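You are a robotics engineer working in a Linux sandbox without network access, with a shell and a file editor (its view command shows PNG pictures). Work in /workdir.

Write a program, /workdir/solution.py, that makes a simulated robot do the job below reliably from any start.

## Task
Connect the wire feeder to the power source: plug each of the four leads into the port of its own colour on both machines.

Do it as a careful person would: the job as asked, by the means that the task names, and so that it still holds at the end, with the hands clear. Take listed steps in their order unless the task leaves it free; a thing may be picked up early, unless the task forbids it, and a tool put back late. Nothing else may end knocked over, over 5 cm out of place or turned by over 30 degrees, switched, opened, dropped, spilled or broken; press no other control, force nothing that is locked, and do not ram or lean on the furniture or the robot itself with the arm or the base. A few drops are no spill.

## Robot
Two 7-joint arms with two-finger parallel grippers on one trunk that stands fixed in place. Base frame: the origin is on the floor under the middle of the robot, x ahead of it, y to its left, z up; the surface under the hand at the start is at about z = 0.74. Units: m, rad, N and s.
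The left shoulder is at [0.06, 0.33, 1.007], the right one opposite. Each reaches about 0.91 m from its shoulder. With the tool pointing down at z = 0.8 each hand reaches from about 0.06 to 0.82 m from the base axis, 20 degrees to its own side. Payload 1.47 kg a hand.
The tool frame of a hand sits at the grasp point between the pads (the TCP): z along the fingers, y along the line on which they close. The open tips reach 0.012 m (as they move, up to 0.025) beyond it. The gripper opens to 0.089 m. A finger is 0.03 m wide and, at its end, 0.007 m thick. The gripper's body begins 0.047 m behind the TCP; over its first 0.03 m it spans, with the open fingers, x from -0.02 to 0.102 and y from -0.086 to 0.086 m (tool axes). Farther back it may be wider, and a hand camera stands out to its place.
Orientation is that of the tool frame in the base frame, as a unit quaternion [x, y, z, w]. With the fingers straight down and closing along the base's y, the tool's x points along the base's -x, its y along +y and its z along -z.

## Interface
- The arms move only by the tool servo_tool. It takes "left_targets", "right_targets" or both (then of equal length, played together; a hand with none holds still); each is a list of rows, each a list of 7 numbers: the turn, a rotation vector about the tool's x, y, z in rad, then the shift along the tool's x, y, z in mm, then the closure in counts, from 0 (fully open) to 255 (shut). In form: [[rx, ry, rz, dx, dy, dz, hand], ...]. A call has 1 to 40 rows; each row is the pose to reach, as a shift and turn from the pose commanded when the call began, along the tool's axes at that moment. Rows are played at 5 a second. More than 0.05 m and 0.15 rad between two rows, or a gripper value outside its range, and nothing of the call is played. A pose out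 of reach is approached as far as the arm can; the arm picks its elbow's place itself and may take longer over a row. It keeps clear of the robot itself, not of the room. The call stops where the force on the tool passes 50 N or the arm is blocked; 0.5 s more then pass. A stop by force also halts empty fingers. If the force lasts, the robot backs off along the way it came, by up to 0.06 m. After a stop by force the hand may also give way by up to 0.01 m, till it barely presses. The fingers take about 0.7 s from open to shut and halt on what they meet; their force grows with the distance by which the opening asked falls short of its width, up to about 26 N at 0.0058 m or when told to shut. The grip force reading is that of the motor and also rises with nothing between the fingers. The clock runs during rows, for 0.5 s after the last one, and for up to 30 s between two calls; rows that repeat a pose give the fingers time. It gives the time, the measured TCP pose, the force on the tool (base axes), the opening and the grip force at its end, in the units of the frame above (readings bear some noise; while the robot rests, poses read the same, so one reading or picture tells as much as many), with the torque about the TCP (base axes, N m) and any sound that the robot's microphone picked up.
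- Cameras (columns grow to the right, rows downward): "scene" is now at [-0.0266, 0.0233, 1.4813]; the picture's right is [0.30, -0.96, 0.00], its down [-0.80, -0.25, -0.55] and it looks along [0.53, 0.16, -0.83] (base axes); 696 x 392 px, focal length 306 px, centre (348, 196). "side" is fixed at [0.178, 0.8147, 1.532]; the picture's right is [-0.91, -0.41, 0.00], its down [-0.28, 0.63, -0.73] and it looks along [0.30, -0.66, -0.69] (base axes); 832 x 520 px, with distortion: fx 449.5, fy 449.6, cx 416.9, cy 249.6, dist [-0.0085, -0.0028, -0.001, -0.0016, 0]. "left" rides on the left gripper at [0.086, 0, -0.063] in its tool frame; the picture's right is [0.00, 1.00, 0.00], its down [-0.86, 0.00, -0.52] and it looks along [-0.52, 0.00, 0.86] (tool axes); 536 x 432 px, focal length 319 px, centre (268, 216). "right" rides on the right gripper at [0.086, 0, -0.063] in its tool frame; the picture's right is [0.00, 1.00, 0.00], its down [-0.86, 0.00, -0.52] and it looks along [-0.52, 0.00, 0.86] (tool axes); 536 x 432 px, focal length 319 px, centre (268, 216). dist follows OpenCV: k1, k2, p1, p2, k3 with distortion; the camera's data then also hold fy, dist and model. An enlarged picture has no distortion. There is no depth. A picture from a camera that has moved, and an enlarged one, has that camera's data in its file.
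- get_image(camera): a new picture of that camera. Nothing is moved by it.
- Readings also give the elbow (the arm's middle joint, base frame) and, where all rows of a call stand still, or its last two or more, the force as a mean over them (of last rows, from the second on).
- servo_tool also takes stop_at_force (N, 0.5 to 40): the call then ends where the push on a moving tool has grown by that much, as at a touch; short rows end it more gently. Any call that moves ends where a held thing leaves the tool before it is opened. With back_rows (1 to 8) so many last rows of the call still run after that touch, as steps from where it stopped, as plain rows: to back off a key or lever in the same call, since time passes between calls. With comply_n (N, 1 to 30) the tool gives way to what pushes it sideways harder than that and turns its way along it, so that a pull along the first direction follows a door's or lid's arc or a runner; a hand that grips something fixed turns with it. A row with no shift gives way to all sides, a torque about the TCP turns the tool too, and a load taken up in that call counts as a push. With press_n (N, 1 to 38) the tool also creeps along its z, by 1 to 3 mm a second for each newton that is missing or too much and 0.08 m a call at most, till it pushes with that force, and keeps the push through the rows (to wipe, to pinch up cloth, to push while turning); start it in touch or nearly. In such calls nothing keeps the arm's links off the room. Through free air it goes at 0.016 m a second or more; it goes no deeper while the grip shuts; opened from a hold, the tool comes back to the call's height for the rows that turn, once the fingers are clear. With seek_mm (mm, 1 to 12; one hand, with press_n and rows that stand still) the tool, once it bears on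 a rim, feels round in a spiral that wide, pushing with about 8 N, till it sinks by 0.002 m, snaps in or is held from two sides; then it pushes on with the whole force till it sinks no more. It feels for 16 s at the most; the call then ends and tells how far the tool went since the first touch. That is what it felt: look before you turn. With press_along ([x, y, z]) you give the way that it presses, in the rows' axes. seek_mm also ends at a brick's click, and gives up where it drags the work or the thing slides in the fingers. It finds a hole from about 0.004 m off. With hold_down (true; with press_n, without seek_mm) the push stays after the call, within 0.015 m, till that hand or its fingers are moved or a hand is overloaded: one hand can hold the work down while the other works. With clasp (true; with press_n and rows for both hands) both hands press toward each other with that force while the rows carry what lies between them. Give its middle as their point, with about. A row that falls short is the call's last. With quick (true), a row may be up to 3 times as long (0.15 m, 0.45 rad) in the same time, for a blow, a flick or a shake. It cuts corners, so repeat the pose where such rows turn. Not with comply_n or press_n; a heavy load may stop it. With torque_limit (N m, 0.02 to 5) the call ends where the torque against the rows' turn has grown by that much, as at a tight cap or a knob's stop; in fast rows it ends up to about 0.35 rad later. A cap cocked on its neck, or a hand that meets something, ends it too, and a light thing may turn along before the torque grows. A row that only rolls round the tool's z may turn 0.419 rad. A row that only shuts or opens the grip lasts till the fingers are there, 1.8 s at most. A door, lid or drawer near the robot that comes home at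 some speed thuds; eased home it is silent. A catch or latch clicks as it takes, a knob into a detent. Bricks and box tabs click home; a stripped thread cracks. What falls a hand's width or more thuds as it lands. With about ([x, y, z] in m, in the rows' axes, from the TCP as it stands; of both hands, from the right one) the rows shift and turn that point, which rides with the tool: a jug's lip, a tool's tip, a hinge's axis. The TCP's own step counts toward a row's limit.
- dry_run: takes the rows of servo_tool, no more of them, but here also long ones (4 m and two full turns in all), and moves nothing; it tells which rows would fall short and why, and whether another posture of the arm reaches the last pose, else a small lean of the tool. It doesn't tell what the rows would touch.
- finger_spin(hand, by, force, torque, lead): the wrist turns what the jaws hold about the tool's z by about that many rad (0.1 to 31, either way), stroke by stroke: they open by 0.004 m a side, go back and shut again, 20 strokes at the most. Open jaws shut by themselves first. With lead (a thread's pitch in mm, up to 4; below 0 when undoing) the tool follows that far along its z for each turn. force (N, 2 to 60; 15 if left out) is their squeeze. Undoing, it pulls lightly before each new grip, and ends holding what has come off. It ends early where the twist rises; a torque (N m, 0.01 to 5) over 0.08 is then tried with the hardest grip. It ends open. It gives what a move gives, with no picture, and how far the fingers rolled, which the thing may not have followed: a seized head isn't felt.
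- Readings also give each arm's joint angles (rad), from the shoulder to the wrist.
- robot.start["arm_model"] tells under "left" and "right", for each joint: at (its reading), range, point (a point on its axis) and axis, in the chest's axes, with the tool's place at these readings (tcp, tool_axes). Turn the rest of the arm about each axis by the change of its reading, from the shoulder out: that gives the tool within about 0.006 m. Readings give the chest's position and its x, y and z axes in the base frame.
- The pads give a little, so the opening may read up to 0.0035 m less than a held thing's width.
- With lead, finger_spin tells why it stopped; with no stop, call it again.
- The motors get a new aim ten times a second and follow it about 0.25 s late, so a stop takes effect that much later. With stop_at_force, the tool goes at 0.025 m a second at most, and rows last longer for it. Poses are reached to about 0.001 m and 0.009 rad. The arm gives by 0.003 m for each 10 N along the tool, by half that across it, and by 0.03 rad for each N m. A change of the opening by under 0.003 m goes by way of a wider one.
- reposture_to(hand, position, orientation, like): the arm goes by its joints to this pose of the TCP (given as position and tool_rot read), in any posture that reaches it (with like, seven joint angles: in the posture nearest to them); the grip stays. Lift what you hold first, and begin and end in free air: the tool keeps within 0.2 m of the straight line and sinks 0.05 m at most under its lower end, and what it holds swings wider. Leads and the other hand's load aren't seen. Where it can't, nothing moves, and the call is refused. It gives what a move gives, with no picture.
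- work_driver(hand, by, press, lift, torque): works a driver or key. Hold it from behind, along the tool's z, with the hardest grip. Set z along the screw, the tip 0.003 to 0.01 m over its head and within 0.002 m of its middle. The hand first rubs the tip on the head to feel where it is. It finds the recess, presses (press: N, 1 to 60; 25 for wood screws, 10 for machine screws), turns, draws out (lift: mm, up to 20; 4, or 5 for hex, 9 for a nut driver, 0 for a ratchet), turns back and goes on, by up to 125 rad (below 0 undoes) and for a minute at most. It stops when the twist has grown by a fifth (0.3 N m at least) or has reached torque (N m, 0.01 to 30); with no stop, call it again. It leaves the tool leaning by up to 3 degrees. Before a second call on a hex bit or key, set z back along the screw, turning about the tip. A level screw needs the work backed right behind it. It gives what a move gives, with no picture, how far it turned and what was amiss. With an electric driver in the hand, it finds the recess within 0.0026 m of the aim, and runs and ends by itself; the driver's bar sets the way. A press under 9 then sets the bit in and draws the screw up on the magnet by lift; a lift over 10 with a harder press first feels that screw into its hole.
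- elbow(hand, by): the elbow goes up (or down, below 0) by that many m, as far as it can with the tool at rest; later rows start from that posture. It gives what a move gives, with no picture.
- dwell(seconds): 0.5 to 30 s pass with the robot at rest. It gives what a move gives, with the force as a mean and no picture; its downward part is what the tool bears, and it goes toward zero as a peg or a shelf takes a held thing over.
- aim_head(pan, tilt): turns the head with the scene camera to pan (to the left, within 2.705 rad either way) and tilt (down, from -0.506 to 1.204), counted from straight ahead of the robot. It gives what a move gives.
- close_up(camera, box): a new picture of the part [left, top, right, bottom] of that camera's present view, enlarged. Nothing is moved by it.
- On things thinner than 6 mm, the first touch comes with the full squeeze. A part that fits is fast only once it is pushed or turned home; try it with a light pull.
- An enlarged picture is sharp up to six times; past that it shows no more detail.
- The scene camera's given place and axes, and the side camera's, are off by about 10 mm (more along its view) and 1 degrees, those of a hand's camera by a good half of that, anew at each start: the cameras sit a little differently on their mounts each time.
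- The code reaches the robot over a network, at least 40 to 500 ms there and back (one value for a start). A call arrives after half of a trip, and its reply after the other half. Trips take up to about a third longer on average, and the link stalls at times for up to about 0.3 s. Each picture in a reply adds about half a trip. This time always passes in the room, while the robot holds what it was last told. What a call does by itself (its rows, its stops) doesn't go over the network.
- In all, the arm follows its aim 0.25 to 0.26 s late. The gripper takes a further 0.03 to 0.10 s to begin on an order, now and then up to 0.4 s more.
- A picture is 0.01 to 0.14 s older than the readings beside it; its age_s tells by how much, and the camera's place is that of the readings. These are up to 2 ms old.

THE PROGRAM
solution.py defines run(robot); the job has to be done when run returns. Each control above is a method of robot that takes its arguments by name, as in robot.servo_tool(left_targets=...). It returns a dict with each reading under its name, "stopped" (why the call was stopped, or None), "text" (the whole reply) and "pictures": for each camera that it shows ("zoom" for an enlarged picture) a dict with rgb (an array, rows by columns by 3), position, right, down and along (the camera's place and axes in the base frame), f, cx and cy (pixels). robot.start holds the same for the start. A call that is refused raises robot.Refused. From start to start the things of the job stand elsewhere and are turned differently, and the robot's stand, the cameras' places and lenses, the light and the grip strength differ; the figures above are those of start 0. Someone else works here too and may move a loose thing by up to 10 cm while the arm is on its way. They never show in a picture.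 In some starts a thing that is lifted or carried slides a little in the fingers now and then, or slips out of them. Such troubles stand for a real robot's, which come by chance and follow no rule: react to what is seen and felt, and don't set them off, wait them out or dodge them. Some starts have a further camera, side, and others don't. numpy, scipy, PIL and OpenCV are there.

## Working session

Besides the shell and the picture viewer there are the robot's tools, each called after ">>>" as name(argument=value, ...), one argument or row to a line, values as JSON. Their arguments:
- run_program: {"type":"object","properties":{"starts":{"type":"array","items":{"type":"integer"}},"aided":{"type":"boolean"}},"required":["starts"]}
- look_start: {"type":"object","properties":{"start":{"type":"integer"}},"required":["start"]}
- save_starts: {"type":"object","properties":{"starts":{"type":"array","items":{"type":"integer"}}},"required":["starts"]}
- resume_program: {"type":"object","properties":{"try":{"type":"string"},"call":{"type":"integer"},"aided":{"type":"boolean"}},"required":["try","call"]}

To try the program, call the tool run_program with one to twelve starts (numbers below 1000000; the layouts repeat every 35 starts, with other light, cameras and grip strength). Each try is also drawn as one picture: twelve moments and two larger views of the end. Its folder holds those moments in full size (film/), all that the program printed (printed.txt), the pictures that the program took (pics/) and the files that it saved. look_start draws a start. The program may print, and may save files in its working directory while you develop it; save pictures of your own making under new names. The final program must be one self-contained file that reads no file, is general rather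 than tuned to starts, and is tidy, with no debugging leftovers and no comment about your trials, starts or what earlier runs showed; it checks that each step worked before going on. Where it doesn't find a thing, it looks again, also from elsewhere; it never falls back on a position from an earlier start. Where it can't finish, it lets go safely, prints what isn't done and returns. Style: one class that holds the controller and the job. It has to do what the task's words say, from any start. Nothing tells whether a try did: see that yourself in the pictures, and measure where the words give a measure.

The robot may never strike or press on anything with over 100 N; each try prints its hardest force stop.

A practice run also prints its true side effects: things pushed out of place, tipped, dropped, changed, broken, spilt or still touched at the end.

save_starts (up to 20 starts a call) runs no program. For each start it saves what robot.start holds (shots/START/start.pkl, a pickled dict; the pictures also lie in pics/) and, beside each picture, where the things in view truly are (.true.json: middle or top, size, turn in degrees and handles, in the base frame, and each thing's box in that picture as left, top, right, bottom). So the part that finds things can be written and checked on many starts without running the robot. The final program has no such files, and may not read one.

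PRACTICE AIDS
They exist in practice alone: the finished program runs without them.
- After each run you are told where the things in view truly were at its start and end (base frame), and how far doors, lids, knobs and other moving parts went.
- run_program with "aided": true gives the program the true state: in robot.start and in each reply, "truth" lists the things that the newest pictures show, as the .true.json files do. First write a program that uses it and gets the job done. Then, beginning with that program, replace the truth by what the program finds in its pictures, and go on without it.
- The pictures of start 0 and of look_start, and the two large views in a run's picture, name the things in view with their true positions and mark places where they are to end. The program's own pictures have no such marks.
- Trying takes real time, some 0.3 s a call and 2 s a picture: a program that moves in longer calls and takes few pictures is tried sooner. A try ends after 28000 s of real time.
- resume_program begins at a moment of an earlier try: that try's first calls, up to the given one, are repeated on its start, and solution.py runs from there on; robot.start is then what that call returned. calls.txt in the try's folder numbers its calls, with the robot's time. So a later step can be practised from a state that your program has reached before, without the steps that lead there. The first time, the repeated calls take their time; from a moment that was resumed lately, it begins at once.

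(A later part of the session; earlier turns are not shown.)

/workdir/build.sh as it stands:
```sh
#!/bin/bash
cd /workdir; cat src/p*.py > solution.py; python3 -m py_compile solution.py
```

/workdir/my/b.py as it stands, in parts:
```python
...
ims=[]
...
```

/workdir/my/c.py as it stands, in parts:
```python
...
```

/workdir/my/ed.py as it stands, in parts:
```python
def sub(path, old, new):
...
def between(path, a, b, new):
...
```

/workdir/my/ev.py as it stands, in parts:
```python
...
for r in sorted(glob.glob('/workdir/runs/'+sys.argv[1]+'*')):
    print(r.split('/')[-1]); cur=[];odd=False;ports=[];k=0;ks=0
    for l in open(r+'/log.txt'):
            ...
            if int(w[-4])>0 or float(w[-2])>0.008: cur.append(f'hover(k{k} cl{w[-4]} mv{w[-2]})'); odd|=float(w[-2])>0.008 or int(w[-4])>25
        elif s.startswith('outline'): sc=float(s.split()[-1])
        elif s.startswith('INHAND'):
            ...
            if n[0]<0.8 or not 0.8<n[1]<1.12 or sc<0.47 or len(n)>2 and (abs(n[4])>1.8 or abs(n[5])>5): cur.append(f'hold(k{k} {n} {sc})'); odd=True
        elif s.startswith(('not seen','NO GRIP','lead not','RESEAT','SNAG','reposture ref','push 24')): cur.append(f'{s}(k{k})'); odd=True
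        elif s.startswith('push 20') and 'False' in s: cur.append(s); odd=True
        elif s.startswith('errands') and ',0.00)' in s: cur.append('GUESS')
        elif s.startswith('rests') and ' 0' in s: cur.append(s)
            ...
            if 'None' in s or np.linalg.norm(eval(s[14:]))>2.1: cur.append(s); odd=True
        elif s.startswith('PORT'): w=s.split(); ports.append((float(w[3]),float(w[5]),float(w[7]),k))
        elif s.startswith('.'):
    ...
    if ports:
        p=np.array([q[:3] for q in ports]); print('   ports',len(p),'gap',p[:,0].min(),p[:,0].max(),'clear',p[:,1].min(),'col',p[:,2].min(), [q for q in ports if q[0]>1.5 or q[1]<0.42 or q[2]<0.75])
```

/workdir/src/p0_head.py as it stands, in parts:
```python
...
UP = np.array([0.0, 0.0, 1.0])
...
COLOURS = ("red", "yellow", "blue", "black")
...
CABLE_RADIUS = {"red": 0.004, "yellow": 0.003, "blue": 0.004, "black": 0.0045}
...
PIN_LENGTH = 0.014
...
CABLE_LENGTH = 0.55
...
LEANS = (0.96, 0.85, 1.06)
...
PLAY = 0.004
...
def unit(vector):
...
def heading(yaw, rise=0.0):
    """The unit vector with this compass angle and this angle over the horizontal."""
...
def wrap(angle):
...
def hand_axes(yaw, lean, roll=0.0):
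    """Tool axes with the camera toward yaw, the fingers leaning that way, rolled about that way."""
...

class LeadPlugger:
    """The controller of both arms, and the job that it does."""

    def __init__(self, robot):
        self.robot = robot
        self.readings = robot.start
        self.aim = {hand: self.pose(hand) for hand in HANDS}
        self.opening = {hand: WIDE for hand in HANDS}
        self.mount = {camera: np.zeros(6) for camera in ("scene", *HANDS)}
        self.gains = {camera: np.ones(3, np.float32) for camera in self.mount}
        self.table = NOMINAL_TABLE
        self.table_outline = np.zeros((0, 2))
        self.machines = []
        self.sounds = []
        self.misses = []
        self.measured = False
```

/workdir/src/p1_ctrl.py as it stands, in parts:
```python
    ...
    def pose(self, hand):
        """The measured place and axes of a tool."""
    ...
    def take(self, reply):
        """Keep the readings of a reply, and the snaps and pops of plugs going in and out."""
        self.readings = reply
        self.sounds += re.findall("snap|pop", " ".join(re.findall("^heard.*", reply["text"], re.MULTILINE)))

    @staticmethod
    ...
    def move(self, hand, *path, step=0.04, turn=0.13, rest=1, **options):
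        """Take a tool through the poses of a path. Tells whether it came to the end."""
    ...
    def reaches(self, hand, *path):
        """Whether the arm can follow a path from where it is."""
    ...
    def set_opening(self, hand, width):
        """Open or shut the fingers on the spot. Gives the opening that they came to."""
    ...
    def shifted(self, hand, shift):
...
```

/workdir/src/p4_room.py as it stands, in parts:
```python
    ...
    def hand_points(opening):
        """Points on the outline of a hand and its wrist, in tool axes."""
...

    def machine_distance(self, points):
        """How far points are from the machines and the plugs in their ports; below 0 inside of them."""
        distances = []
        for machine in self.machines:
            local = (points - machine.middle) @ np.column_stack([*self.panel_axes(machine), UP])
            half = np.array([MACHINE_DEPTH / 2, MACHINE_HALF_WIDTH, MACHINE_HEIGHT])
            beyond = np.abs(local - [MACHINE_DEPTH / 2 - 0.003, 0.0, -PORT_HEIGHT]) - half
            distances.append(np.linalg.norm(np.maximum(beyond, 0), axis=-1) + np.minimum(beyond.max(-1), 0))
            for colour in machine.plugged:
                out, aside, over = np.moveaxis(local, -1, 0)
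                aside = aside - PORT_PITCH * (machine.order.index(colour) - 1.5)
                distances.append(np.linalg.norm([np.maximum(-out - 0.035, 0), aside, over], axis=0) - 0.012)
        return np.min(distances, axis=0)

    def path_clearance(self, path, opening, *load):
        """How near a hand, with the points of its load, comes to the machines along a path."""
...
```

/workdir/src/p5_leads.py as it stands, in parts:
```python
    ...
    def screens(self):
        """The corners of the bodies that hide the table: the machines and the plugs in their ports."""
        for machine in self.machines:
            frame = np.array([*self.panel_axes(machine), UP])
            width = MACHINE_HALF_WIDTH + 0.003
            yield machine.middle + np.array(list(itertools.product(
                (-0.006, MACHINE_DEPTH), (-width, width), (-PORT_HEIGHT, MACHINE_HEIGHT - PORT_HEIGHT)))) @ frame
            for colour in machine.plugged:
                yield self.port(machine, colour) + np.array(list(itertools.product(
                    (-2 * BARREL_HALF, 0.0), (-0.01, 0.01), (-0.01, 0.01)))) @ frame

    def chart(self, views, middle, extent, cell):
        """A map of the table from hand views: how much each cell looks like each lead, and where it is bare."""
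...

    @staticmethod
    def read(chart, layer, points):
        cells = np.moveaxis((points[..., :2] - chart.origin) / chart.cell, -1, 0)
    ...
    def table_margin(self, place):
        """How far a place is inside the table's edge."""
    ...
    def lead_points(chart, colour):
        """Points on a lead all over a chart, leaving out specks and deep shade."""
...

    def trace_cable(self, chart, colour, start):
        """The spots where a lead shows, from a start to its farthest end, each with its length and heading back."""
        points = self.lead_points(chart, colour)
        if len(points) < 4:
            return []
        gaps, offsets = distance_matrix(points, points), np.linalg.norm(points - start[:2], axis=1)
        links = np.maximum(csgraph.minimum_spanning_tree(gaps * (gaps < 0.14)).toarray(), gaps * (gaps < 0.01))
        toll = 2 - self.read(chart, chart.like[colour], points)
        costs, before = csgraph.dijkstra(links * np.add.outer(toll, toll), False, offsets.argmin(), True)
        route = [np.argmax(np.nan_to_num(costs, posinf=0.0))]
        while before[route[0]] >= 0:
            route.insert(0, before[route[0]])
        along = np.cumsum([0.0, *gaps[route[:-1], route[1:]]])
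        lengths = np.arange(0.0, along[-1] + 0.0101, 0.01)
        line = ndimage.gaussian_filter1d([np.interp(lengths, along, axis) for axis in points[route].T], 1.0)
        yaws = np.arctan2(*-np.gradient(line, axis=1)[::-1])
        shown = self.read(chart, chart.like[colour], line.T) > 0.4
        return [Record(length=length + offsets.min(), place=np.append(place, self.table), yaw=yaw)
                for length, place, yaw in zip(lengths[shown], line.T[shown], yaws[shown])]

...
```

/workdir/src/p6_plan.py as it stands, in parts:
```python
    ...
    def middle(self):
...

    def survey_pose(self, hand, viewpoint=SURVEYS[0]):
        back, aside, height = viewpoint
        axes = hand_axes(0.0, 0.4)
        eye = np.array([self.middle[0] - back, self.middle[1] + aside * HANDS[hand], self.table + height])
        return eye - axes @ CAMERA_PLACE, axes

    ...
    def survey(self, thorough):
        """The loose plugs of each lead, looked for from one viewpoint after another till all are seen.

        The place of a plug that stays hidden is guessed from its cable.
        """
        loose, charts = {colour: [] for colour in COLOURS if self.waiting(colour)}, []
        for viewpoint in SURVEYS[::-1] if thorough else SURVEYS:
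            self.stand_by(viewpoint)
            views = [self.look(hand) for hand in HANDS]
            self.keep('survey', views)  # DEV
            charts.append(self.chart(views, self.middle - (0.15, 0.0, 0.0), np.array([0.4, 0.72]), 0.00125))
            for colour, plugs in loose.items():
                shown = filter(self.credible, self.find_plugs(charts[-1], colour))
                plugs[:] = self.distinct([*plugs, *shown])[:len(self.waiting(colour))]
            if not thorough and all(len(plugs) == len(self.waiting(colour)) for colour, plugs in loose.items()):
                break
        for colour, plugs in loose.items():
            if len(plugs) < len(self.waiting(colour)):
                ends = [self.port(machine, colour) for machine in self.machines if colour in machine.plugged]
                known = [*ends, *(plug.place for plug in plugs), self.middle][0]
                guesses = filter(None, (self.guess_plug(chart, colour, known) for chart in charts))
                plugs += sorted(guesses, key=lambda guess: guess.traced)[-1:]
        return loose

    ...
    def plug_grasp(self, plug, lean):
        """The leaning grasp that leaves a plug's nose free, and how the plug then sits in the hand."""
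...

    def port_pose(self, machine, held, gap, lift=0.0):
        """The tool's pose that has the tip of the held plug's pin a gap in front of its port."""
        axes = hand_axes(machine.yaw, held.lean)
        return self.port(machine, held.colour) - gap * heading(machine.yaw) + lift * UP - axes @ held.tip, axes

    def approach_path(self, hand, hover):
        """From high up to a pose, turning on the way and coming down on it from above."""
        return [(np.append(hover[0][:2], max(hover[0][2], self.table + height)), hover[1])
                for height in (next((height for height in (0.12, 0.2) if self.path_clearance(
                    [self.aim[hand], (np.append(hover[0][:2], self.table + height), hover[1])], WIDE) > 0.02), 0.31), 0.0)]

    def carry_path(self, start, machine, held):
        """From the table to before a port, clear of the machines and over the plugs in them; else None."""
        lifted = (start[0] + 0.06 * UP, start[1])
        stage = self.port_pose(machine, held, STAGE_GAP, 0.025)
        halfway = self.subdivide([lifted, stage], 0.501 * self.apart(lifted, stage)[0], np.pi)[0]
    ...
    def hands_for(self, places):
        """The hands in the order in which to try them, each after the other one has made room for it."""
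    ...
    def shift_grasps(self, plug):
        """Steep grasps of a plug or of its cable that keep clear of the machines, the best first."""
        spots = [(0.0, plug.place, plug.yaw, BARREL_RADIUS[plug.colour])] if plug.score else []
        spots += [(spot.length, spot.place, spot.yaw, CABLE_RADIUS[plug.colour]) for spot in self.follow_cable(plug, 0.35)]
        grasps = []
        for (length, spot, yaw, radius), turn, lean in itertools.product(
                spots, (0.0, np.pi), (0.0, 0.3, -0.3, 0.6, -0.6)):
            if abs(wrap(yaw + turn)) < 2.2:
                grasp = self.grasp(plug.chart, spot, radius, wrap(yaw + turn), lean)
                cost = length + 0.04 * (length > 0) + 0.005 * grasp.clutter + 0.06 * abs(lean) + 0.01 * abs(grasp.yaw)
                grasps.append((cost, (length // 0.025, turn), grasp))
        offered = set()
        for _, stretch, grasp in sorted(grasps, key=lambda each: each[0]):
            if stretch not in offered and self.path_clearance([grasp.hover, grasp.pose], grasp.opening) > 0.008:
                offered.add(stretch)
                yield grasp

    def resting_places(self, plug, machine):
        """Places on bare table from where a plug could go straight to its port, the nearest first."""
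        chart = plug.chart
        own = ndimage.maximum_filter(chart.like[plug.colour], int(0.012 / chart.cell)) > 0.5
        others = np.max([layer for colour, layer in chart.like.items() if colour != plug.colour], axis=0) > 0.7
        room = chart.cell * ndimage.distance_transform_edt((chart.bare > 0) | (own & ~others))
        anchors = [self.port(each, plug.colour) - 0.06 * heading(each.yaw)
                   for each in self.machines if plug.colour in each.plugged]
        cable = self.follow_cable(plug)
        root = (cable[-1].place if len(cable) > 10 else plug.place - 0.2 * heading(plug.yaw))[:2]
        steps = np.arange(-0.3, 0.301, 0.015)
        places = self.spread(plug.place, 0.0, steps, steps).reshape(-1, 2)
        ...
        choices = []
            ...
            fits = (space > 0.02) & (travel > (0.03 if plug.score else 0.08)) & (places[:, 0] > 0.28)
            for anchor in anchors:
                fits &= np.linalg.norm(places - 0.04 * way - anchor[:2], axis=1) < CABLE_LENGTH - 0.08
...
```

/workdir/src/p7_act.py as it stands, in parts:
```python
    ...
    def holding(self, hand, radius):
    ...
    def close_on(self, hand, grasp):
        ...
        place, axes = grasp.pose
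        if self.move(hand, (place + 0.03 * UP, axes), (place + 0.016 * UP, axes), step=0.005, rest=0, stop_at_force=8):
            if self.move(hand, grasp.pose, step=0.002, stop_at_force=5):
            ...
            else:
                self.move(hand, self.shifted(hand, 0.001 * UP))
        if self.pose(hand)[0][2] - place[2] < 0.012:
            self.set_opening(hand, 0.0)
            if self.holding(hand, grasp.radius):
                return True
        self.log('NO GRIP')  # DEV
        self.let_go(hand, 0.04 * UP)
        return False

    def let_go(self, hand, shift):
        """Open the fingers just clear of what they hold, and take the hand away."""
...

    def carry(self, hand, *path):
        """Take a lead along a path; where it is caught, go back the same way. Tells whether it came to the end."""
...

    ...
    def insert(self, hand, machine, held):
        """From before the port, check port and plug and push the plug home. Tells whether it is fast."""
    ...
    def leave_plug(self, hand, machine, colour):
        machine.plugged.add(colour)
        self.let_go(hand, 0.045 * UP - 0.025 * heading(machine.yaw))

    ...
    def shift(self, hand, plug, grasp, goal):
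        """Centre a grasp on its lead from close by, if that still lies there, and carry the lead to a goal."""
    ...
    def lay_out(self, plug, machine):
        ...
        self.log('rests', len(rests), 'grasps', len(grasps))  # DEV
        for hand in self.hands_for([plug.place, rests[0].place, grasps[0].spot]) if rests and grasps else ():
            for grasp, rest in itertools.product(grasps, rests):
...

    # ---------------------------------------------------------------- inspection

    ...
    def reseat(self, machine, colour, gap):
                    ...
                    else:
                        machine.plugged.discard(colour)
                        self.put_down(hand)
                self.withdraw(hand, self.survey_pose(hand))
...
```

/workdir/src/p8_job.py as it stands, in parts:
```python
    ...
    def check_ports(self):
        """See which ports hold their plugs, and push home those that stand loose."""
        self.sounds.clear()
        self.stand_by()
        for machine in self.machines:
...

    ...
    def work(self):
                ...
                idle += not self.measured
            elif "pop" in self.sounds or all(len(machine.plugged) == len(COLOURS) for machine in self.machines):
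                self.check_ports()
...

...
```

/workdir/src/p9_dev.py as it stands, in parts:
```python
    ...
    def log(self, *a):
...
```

View /workdir/my/out.png

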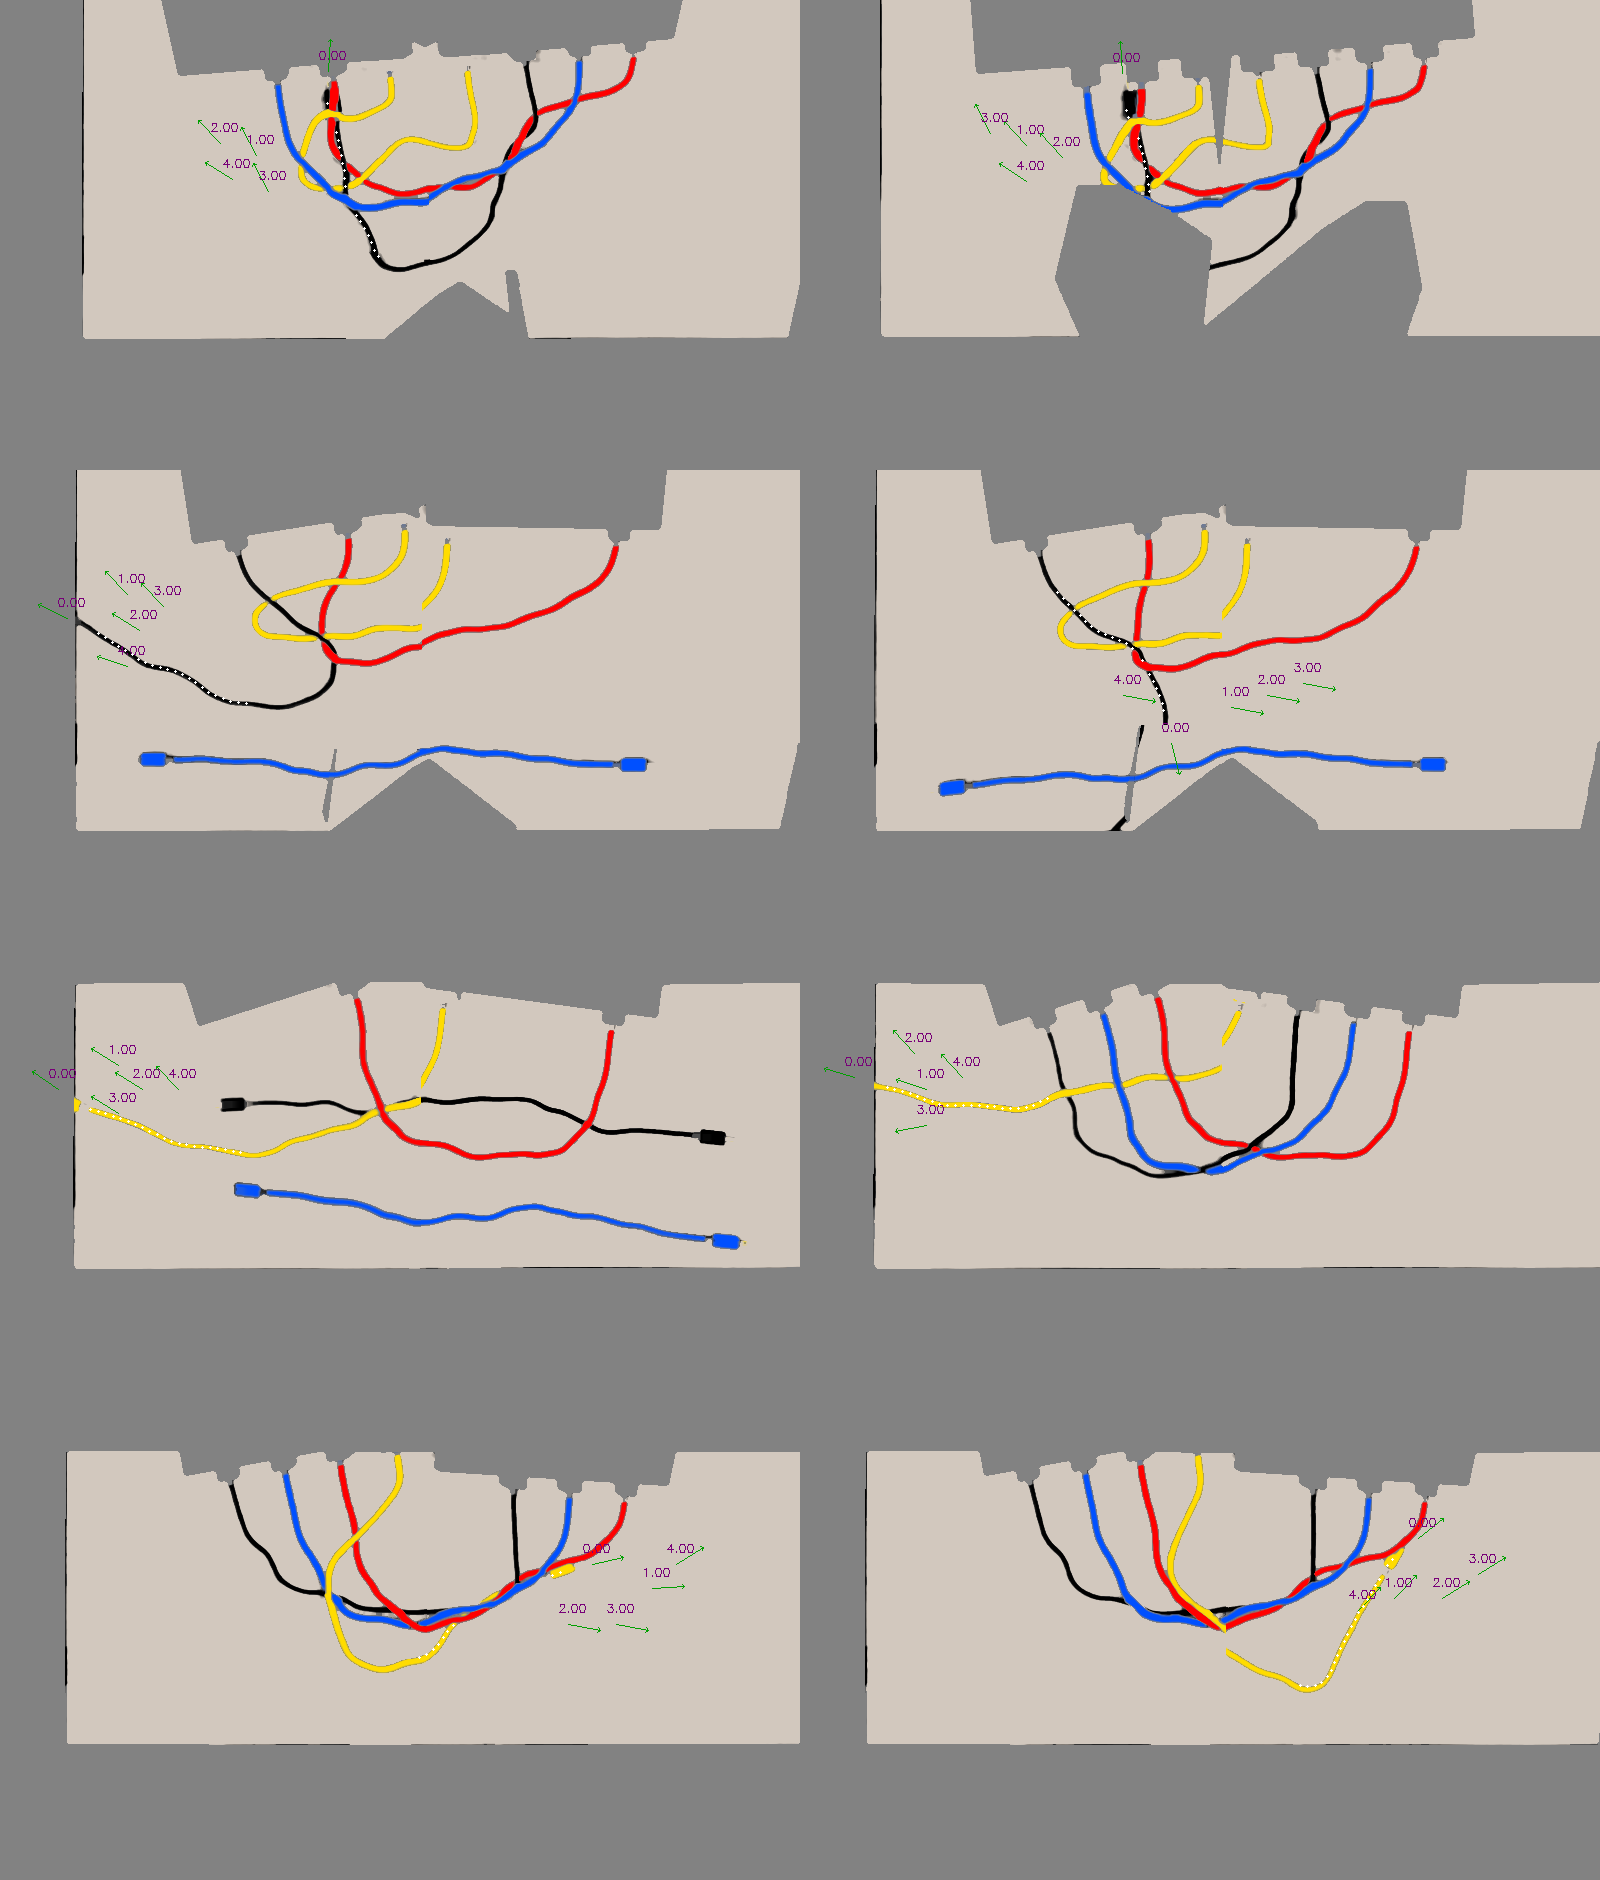

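```bash
cd /workdir && python3 - <<'EOF'
import sys; sys.path.insert(0,'my')
from ed import *
between('p5_leads.py','    @staticmethod\n    def lead_points','    def trace_cable','''    def lead_points(self, chart, colour):
        """Points on a lead all over a chart, leaving out specks, deep shade and the table's edge."""
        lit = np.max([chart.bare, *(chart.like[each] for each in COLOURS[:3])], axis=0)
        unshaded = ndimage.uniform_filter(lit, int(0.025 / chart.cell)) > 0.45
        pieces = ndimage.label((cv2.GaussianBlur(chart.like[colour], (0, 0), 0.002 / chart.cell) > 0.36) & unshaded)[0]
        long = np.bincount(pieces.ravel()) * chart.cell ** 2 > 0.03 * CABLE_RADIUS[colour]
        cells = np.argwhere(long[pieces] & (pieces > 0))
        points = chart.origin + 0.004 * np.unique(np.rint(cells * chart.cell / 0.004), axis=0)
        return np.array([point for point in points if self.table_margin(point) > 0.008])

''')
# roll at the port
sub('p0_head.py','''class LeadPlugger:''','''def upward(axes):
    """The way nearest to straight up in which open fingers slide off what is between them."""
    return unit(UP - axes[2, 1] * axes[:, 1])


class LeadPlugger:''')
sub('p4_room.py','''    def machine_distance(self, points):''','''    def machine_distance(self, points, machines=()):''')
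sub('p4_room.py','for machine in self.machines:','for machine in machines or self.machines:')
between('p6_plan.py','    def port_pose(','    def approach_path(','''    def port_pose(self, machine, held, gap, lift=0.0):
        """The tool's pose that has the tip of the held plug's pin a gap in front of its port.

        The hand is rolled about the plug as far as it needs to be to keep clear of the other machine.
        """
        port, inward = self.port(machine, held.colour), heading(machine.yaw)
        other = next(each for each in self.machines if each is not machine)
        outline = self.hand_points(0.026) - held.tip
        for roll in np.copysign(np.arange(0.0, 0.8, 0.15), other.middle[1] - machine.middle[1]):
            axes = hand_axes(machine.yaw, held.lean, roll)
            if self.machine_distance(port + PIN_LENGTH * inward + outline @ axes.T, [other]).min() > 0.014:
                break
        return port - gap * inward + lift * upward(axes) - axes @ held.tip, axes

''')
sub('p7_act.py','''        if self.move(hand, (place + 0.03 * UP, axes), (place + 0.016 * UP, axes), step=0.005, rest=0, stop_at_force=8):''',
'''        up = upward(axes)
        if self.move(hand, (place + 0.03 * up, axes), (place + 0.016 * up, axes), step=0.005, rest=0, stop_at_force=8):''')
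sub('p7_act.py','self.shifted(hand, 0.001 * UP))','self.shifted(hand, 0.001 * up))')
sub('p7_act.py','''        self.log('NO GRIP')  # DEV
        self.let_go(hand, 0.04 * UP)''','''        self.log('NO GRIP')  # DEV
        self.let_go(hand)''')
between('p7_act.py','    def let_go(','    def carry(','''    def let_go(self, hand, away=0.0):
        """Open the fingers just clear of what they hold, and take the hand up and away."""
        if not self.opening[hand]:
            self.set_opening(hand, max(self.readings[hand + "_grip_width"], 0.012) + 2.5 * PLAY)
        self.move(hand, self.shifted(hand, 0.045 * upward(self.aim[hand][1]) + away), step=0.012, rest=0)

''')
s=open('src/p7_act.py').read().replace('self.let_go(hand, 0.04 * UP)','self.let_go(hand)').replace('self.let_go(hand, 0.045 * UP - 0.025 * heading(machine.yaw))','self.let_go(hand, -0.025 * heading(machine.yaw))')
open('src/p7_act.py','w').write(s)
# ports in doubt
sub('p0_head.py','''        self.sounds = []
''','''        self.sounds = []
        self.ports_in_doubt = False
''')
sub('p1_ctrl.py','''        self.sounds += re.findall("snap|pop", " ".join(re.findall("^heard.*", reply["text"], re.MULTILINE)))
''','''        heard = re.findall("snap|pop", " ".join(re.findall("^heard.*", reply["text"], re.MULTILINE)))
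        self.sounds += heard
        self.ports_in_doubt |= "pop" in heard
''')
sub('p7_act.py','''            if self.holding(hand, grasp.radius):
                self.carry(hand, *path[::-1])
''','''            if self.holding(hand, grasp.radius):
                self.carry(hand, *path[::-1])
            else:
                self.ports_in_doubt = True
''')
sub('p8_job.py','        self.sounds.clear()\n','        self.ports_in_doubt = False\n')
sub('p8_job.py','"pop" in self.sounds or','self.ports_in_doubt or')
sub('p7_act.py','''                        machine.plugged.discard(colour)
''','''                        self.ports_in_doubt = True
''')
# draw out
sub('p6_plan.py','''                grasp = self.grasp(plug.chart, spot, radius, wrap(yaw + turn), lean)
''','''                grasp = self.grasp(plug.chart, spot, radius, wrap(yaw + turn), lean)
                grasp.length, grasp.toward_plug = length, yaw
''')
open('src/p6_plan.py','a').write('''
    def shift_goals(self, plug, grasp, rests):
        """Where to take a grasp: along its cable to draw a covered plug out, or so that the plug comes to rest."""
        place, axes = grasp.pose
        if grasp.length > 0.1 and (not plug.score or self.plug_grasp(plug, LEANS[0]).clutter > 50):
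            for pull, veer in itertools.product((0.9, 0.6, 0.3), (0.0, 0.5, -0.5, 1.0, -1.0)):
                goal = place - pull * grasp.length * heading(grasp.toward_plug + veer)
                if goal[0] > 0.28 and all(np.linalg.norm(goal - anchor) < CABLE_LENGTH - grasp.length - 0.05
                                          for anchor in self.anchors(plug.colour)):
                    yield goal, Rotation.from_euler("z", veer / 2).as_matrix() @ axes
        for rest in rests:
            swing = Rotation.from_euler("z", wrap(rest.yaw - plug.yaw)).as_matrix()
            yield rest.place + swing @ (place - plug.place), swing @ axes
''')
sub('p6_plan.py','''        anchors = [self.port(each, plug.colour) - 0.06 * heading(each.yaw)
                   for each in self.machines if plug.colour in each.plugged]
''','')
sub('p6_plan.py','for anchor in anchors:','for anchor in self.anchors(plug.colour):')
sub('p6_plan.py','''                ends = [self.port(machine, colour) for machine in self.machines if colour in machine.plugged]
                known = [*ends, *(plug.place for plug in plugs), self.middle][0]
''','''                known = [*self.anchors(colour), *(plug.place for plug in plugs), self.middle][0]
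''')
sub('p6_plan.py','''    def survey_pose(''','''    def anchors(self, colour):
        """Where the cable of a lead comes out of those of its plugs that are plugged in."""
        return [self.port(machine, colour) - 0.06 * heading(machine.yaw)
                for machine in self.machines if colour in machine.plugged]

    def survey_pose(''')
between('p7_act.py','        for hand in self.hands_for([plug.place, rests[0].place','    # ---------------------------------------------------------------- inspection','''        moves = [(grasp, goal) for grasp in grasps for goal in self.shift_goals(plug, grasp, rests)
                 if self.table_margin(goal[0]) > 0.03]
        for hand in self.hands_for([moves[0][0].spot, moves[0][1][0]]) if moves else ():
            for grasp, goal in moves:
                path = [grasp.pose, (grasp.pose[0] + 0.04 * UP, grasp.pose[1]), (goal[0] + 0.05 * UP, goal[1]), goal]
                if (self.path_clearance(path, grasp.opening) > 0.006
                        and self.reaches(hand, *self.approach_path(hand, grasp.hover), *path)):
                    self.log('lay out', hand, plug.colour, plug.place[:2], round(np.degrees(plug.yaw)), 'spot', grasp.spot[:2], 'by', (goal[0] - grasp.pose[0])[:2], 'L', grasp.length, 'lean', grasp.lean, 'clutter', grasp.clutter)  # DEV
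                    self.shift(hand, plug, grasp, goal)
                    return True
        return False

''')
EOF
./build.sh; python3 my/c.py 2>/dev/null; python3 my/b.py 8; cat my/lay.py | head -30
```

```text
012_start11 009 blue [ 0.31 -0.16  0.75] 3 3 0.005 0.26 0.3
012_start10 027 black [ 0.42 -0.23  0.75] 4 15 0.178 0.04 0.14
012_start10 022 black [ 0.42 -0.23  0.75] 5 15 0.17 0.02 0.09
012_start10 010 black [ 0.44 -0.37  0.75] 8 21 0.134 0.03 0.06
013_start15 057 black [ 0.53 -0.25  0.75] 16 16 0.03 0.05 0.12
013_start16 045 blue [ 0.25 -0.24  0.75] 16 17 0.059 0.03 0.1
013_start15 068 blue [0.39 0.4  0.75] 2 1 0.004 0.18 0.18
013_start15 067 black [0.62 0.28 0.75] 1 18 0.203 0.11 0.11
012_start10 028 black [ 0.42 -0.23  0.75] 4 13 0.157 0.07 0.09
013_start21 055 yellow [ 0.4  -0.2   0.75] 2 10 0.168 0.1 0.1
013_start21 003 blue [0.28 0.24 0.75] 12 14 0.102 0.04 0.12
013_start15 080 blue [0.39 0.4  0.75] 2 2 0.005 0.2 0.22
013_start15 058 black [ 0.53 -0.25  0.75] 16 18 0.04 0.04 0.14
013_start15 105 yellow 0 17
013_start15 105 blue 0 0
013_start15 105 black 0 7
013_start15 050 black [ 0.53 -0.25  0.75] 11 20 0.099 0.03 0.14
013_start15 027 red [ 0.45 -0.25  0.75] 13 16 0.092 0.06 0.19
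013_start15 027 red 0 14
013_start15 027 blue [0.39 0.4  0.75] 2 2 0.004 0.15 0.18
193 0.030261430097985143
013_start15 146 [0.633 0.275 0.749] 16 51 4 [([0.43, 0.21], 0), ([0.42, 0.21], 0), ([0.4, 0.2], 0)]
013_start15 148 [0.634 0.271 0.749] 7 37 4 [([0.4, 0.13], 0), ([0.4, 0.13], 0), ([0.41, 0.11], 0)]
012_start14 36 [0.472 0.524 0.749] 53 55 4 [([0.45, 0.49], 0), ([0.44, 0.48], 0), ([0.45, 0.49], 0)]
012_start14 41 [0.312 0.152 0.749] -169 27 4 [([0.35, 0.16], 0), ([0.36, 0.16], 0), ([0.46, 0.25], 4)]
010_start13 17 [0.398 0.521 0.747] 82 54 4 [([0.39, 0.47], 0), ([0.39, 0.47], 0), ([0.39, 0.46], 0)]
010_start13 38 [0.433 0.524 0.747] 72 47 4 [([0.42, 0.48], 0), ([0.42, 0.48], 0), ([0.42, 0.47], 0)]
010_start2 51 [ 0.533 -0.19   0.748] -68 51 4 [([0.42, 0.01], 0), ([0.41, 0.02], 0), ([0.42, 0.01], 0)]
010_start2 68 [ 0.569 -0.211  0.748] -24 60 4 [([0.51, -0.18], 0), ([0.5, -0.17], 0), ([0.48, -0.16], 0)]
import sys,re,glob,numpy as np
for r in sorted(glob.glob('/workdir/runs/'+sys.argv[1]+'*')):
    print(r.split('/')[-1]); cur=None; last=[]
    for l in open(r+'/log.txt'):
        if 'errands' in l:
            now=[(m[0],*map(float,m[1:])) for m in re.findall(r'(\w+)\(([-\d.]+),([-\d.]+),([-\d.]+),([-\d.]+)\)',l)]
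            if cur:
                t,p,to,info=cur; c=[q for q in now if q[0]==p[0] and np.hypot(q[1]-to[0],q[2]-to[1])<0.2]
                print('  ',t,p[:4],'->',(round(to[0],3),round(to[1],3),round(np.degrees(to[2]))),'got',c[0][1:4] if c else None,info); cur=None
            last=now
        elif 'plans' in l: why=l.split()[-1]
        elif 'lay out' in l:
            n=list(map(float,re.findall(r'-?\d+\.?\d*',l))); p=min(last,key=lambda q:np.hypot(q[1]-n[1],q[2]-n[2]))
            cur=[n[0],p,(n[8],n[9],n[11]),f'r{n[4]} cl{n[7]:.0f} why{why}']
        elif 'held thing left' in l and cur: cur[3]+=' OUT'
```

```bash
cd /workdir && python3 - <<'EOF'
s=open('my/ev.py').read()
s=s.replace("'reposture ref','push 24')","'reposture ref','push 26','SEEK')")
s=s.replace("        elif s.startswith('push 20') and 'False' in s: cur.append(s); odd=True\n","        elif s.startswith('pull came') and abs(float(s.split()[2]))>0.002: cur.append(s); odd=True\n        elif s.startswith('push') and 'True' in s: pushes.append(int(s.split()[1]))\n")
s=s.replace("ports=[];k=0","ports=[];pushes=[];k=0").replace("print('   ports',len(p),","print('   pushes',pushes,'ports',len(p),")
s=s.replace("p=np.array([q[:3] for q in ports])","p=np.array([q[:3] for q in ports]).round(2)").replace("sc=float(s.split()[-1])","sc=round(float(s.split()[-1]),2)").replace("float(w[5]),float(w[7])","round(float(w[5]),2),float(w[7])")
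open('my/ev.py','w').write(s)
EOF
./build.sh
```

```text
(no output)
```

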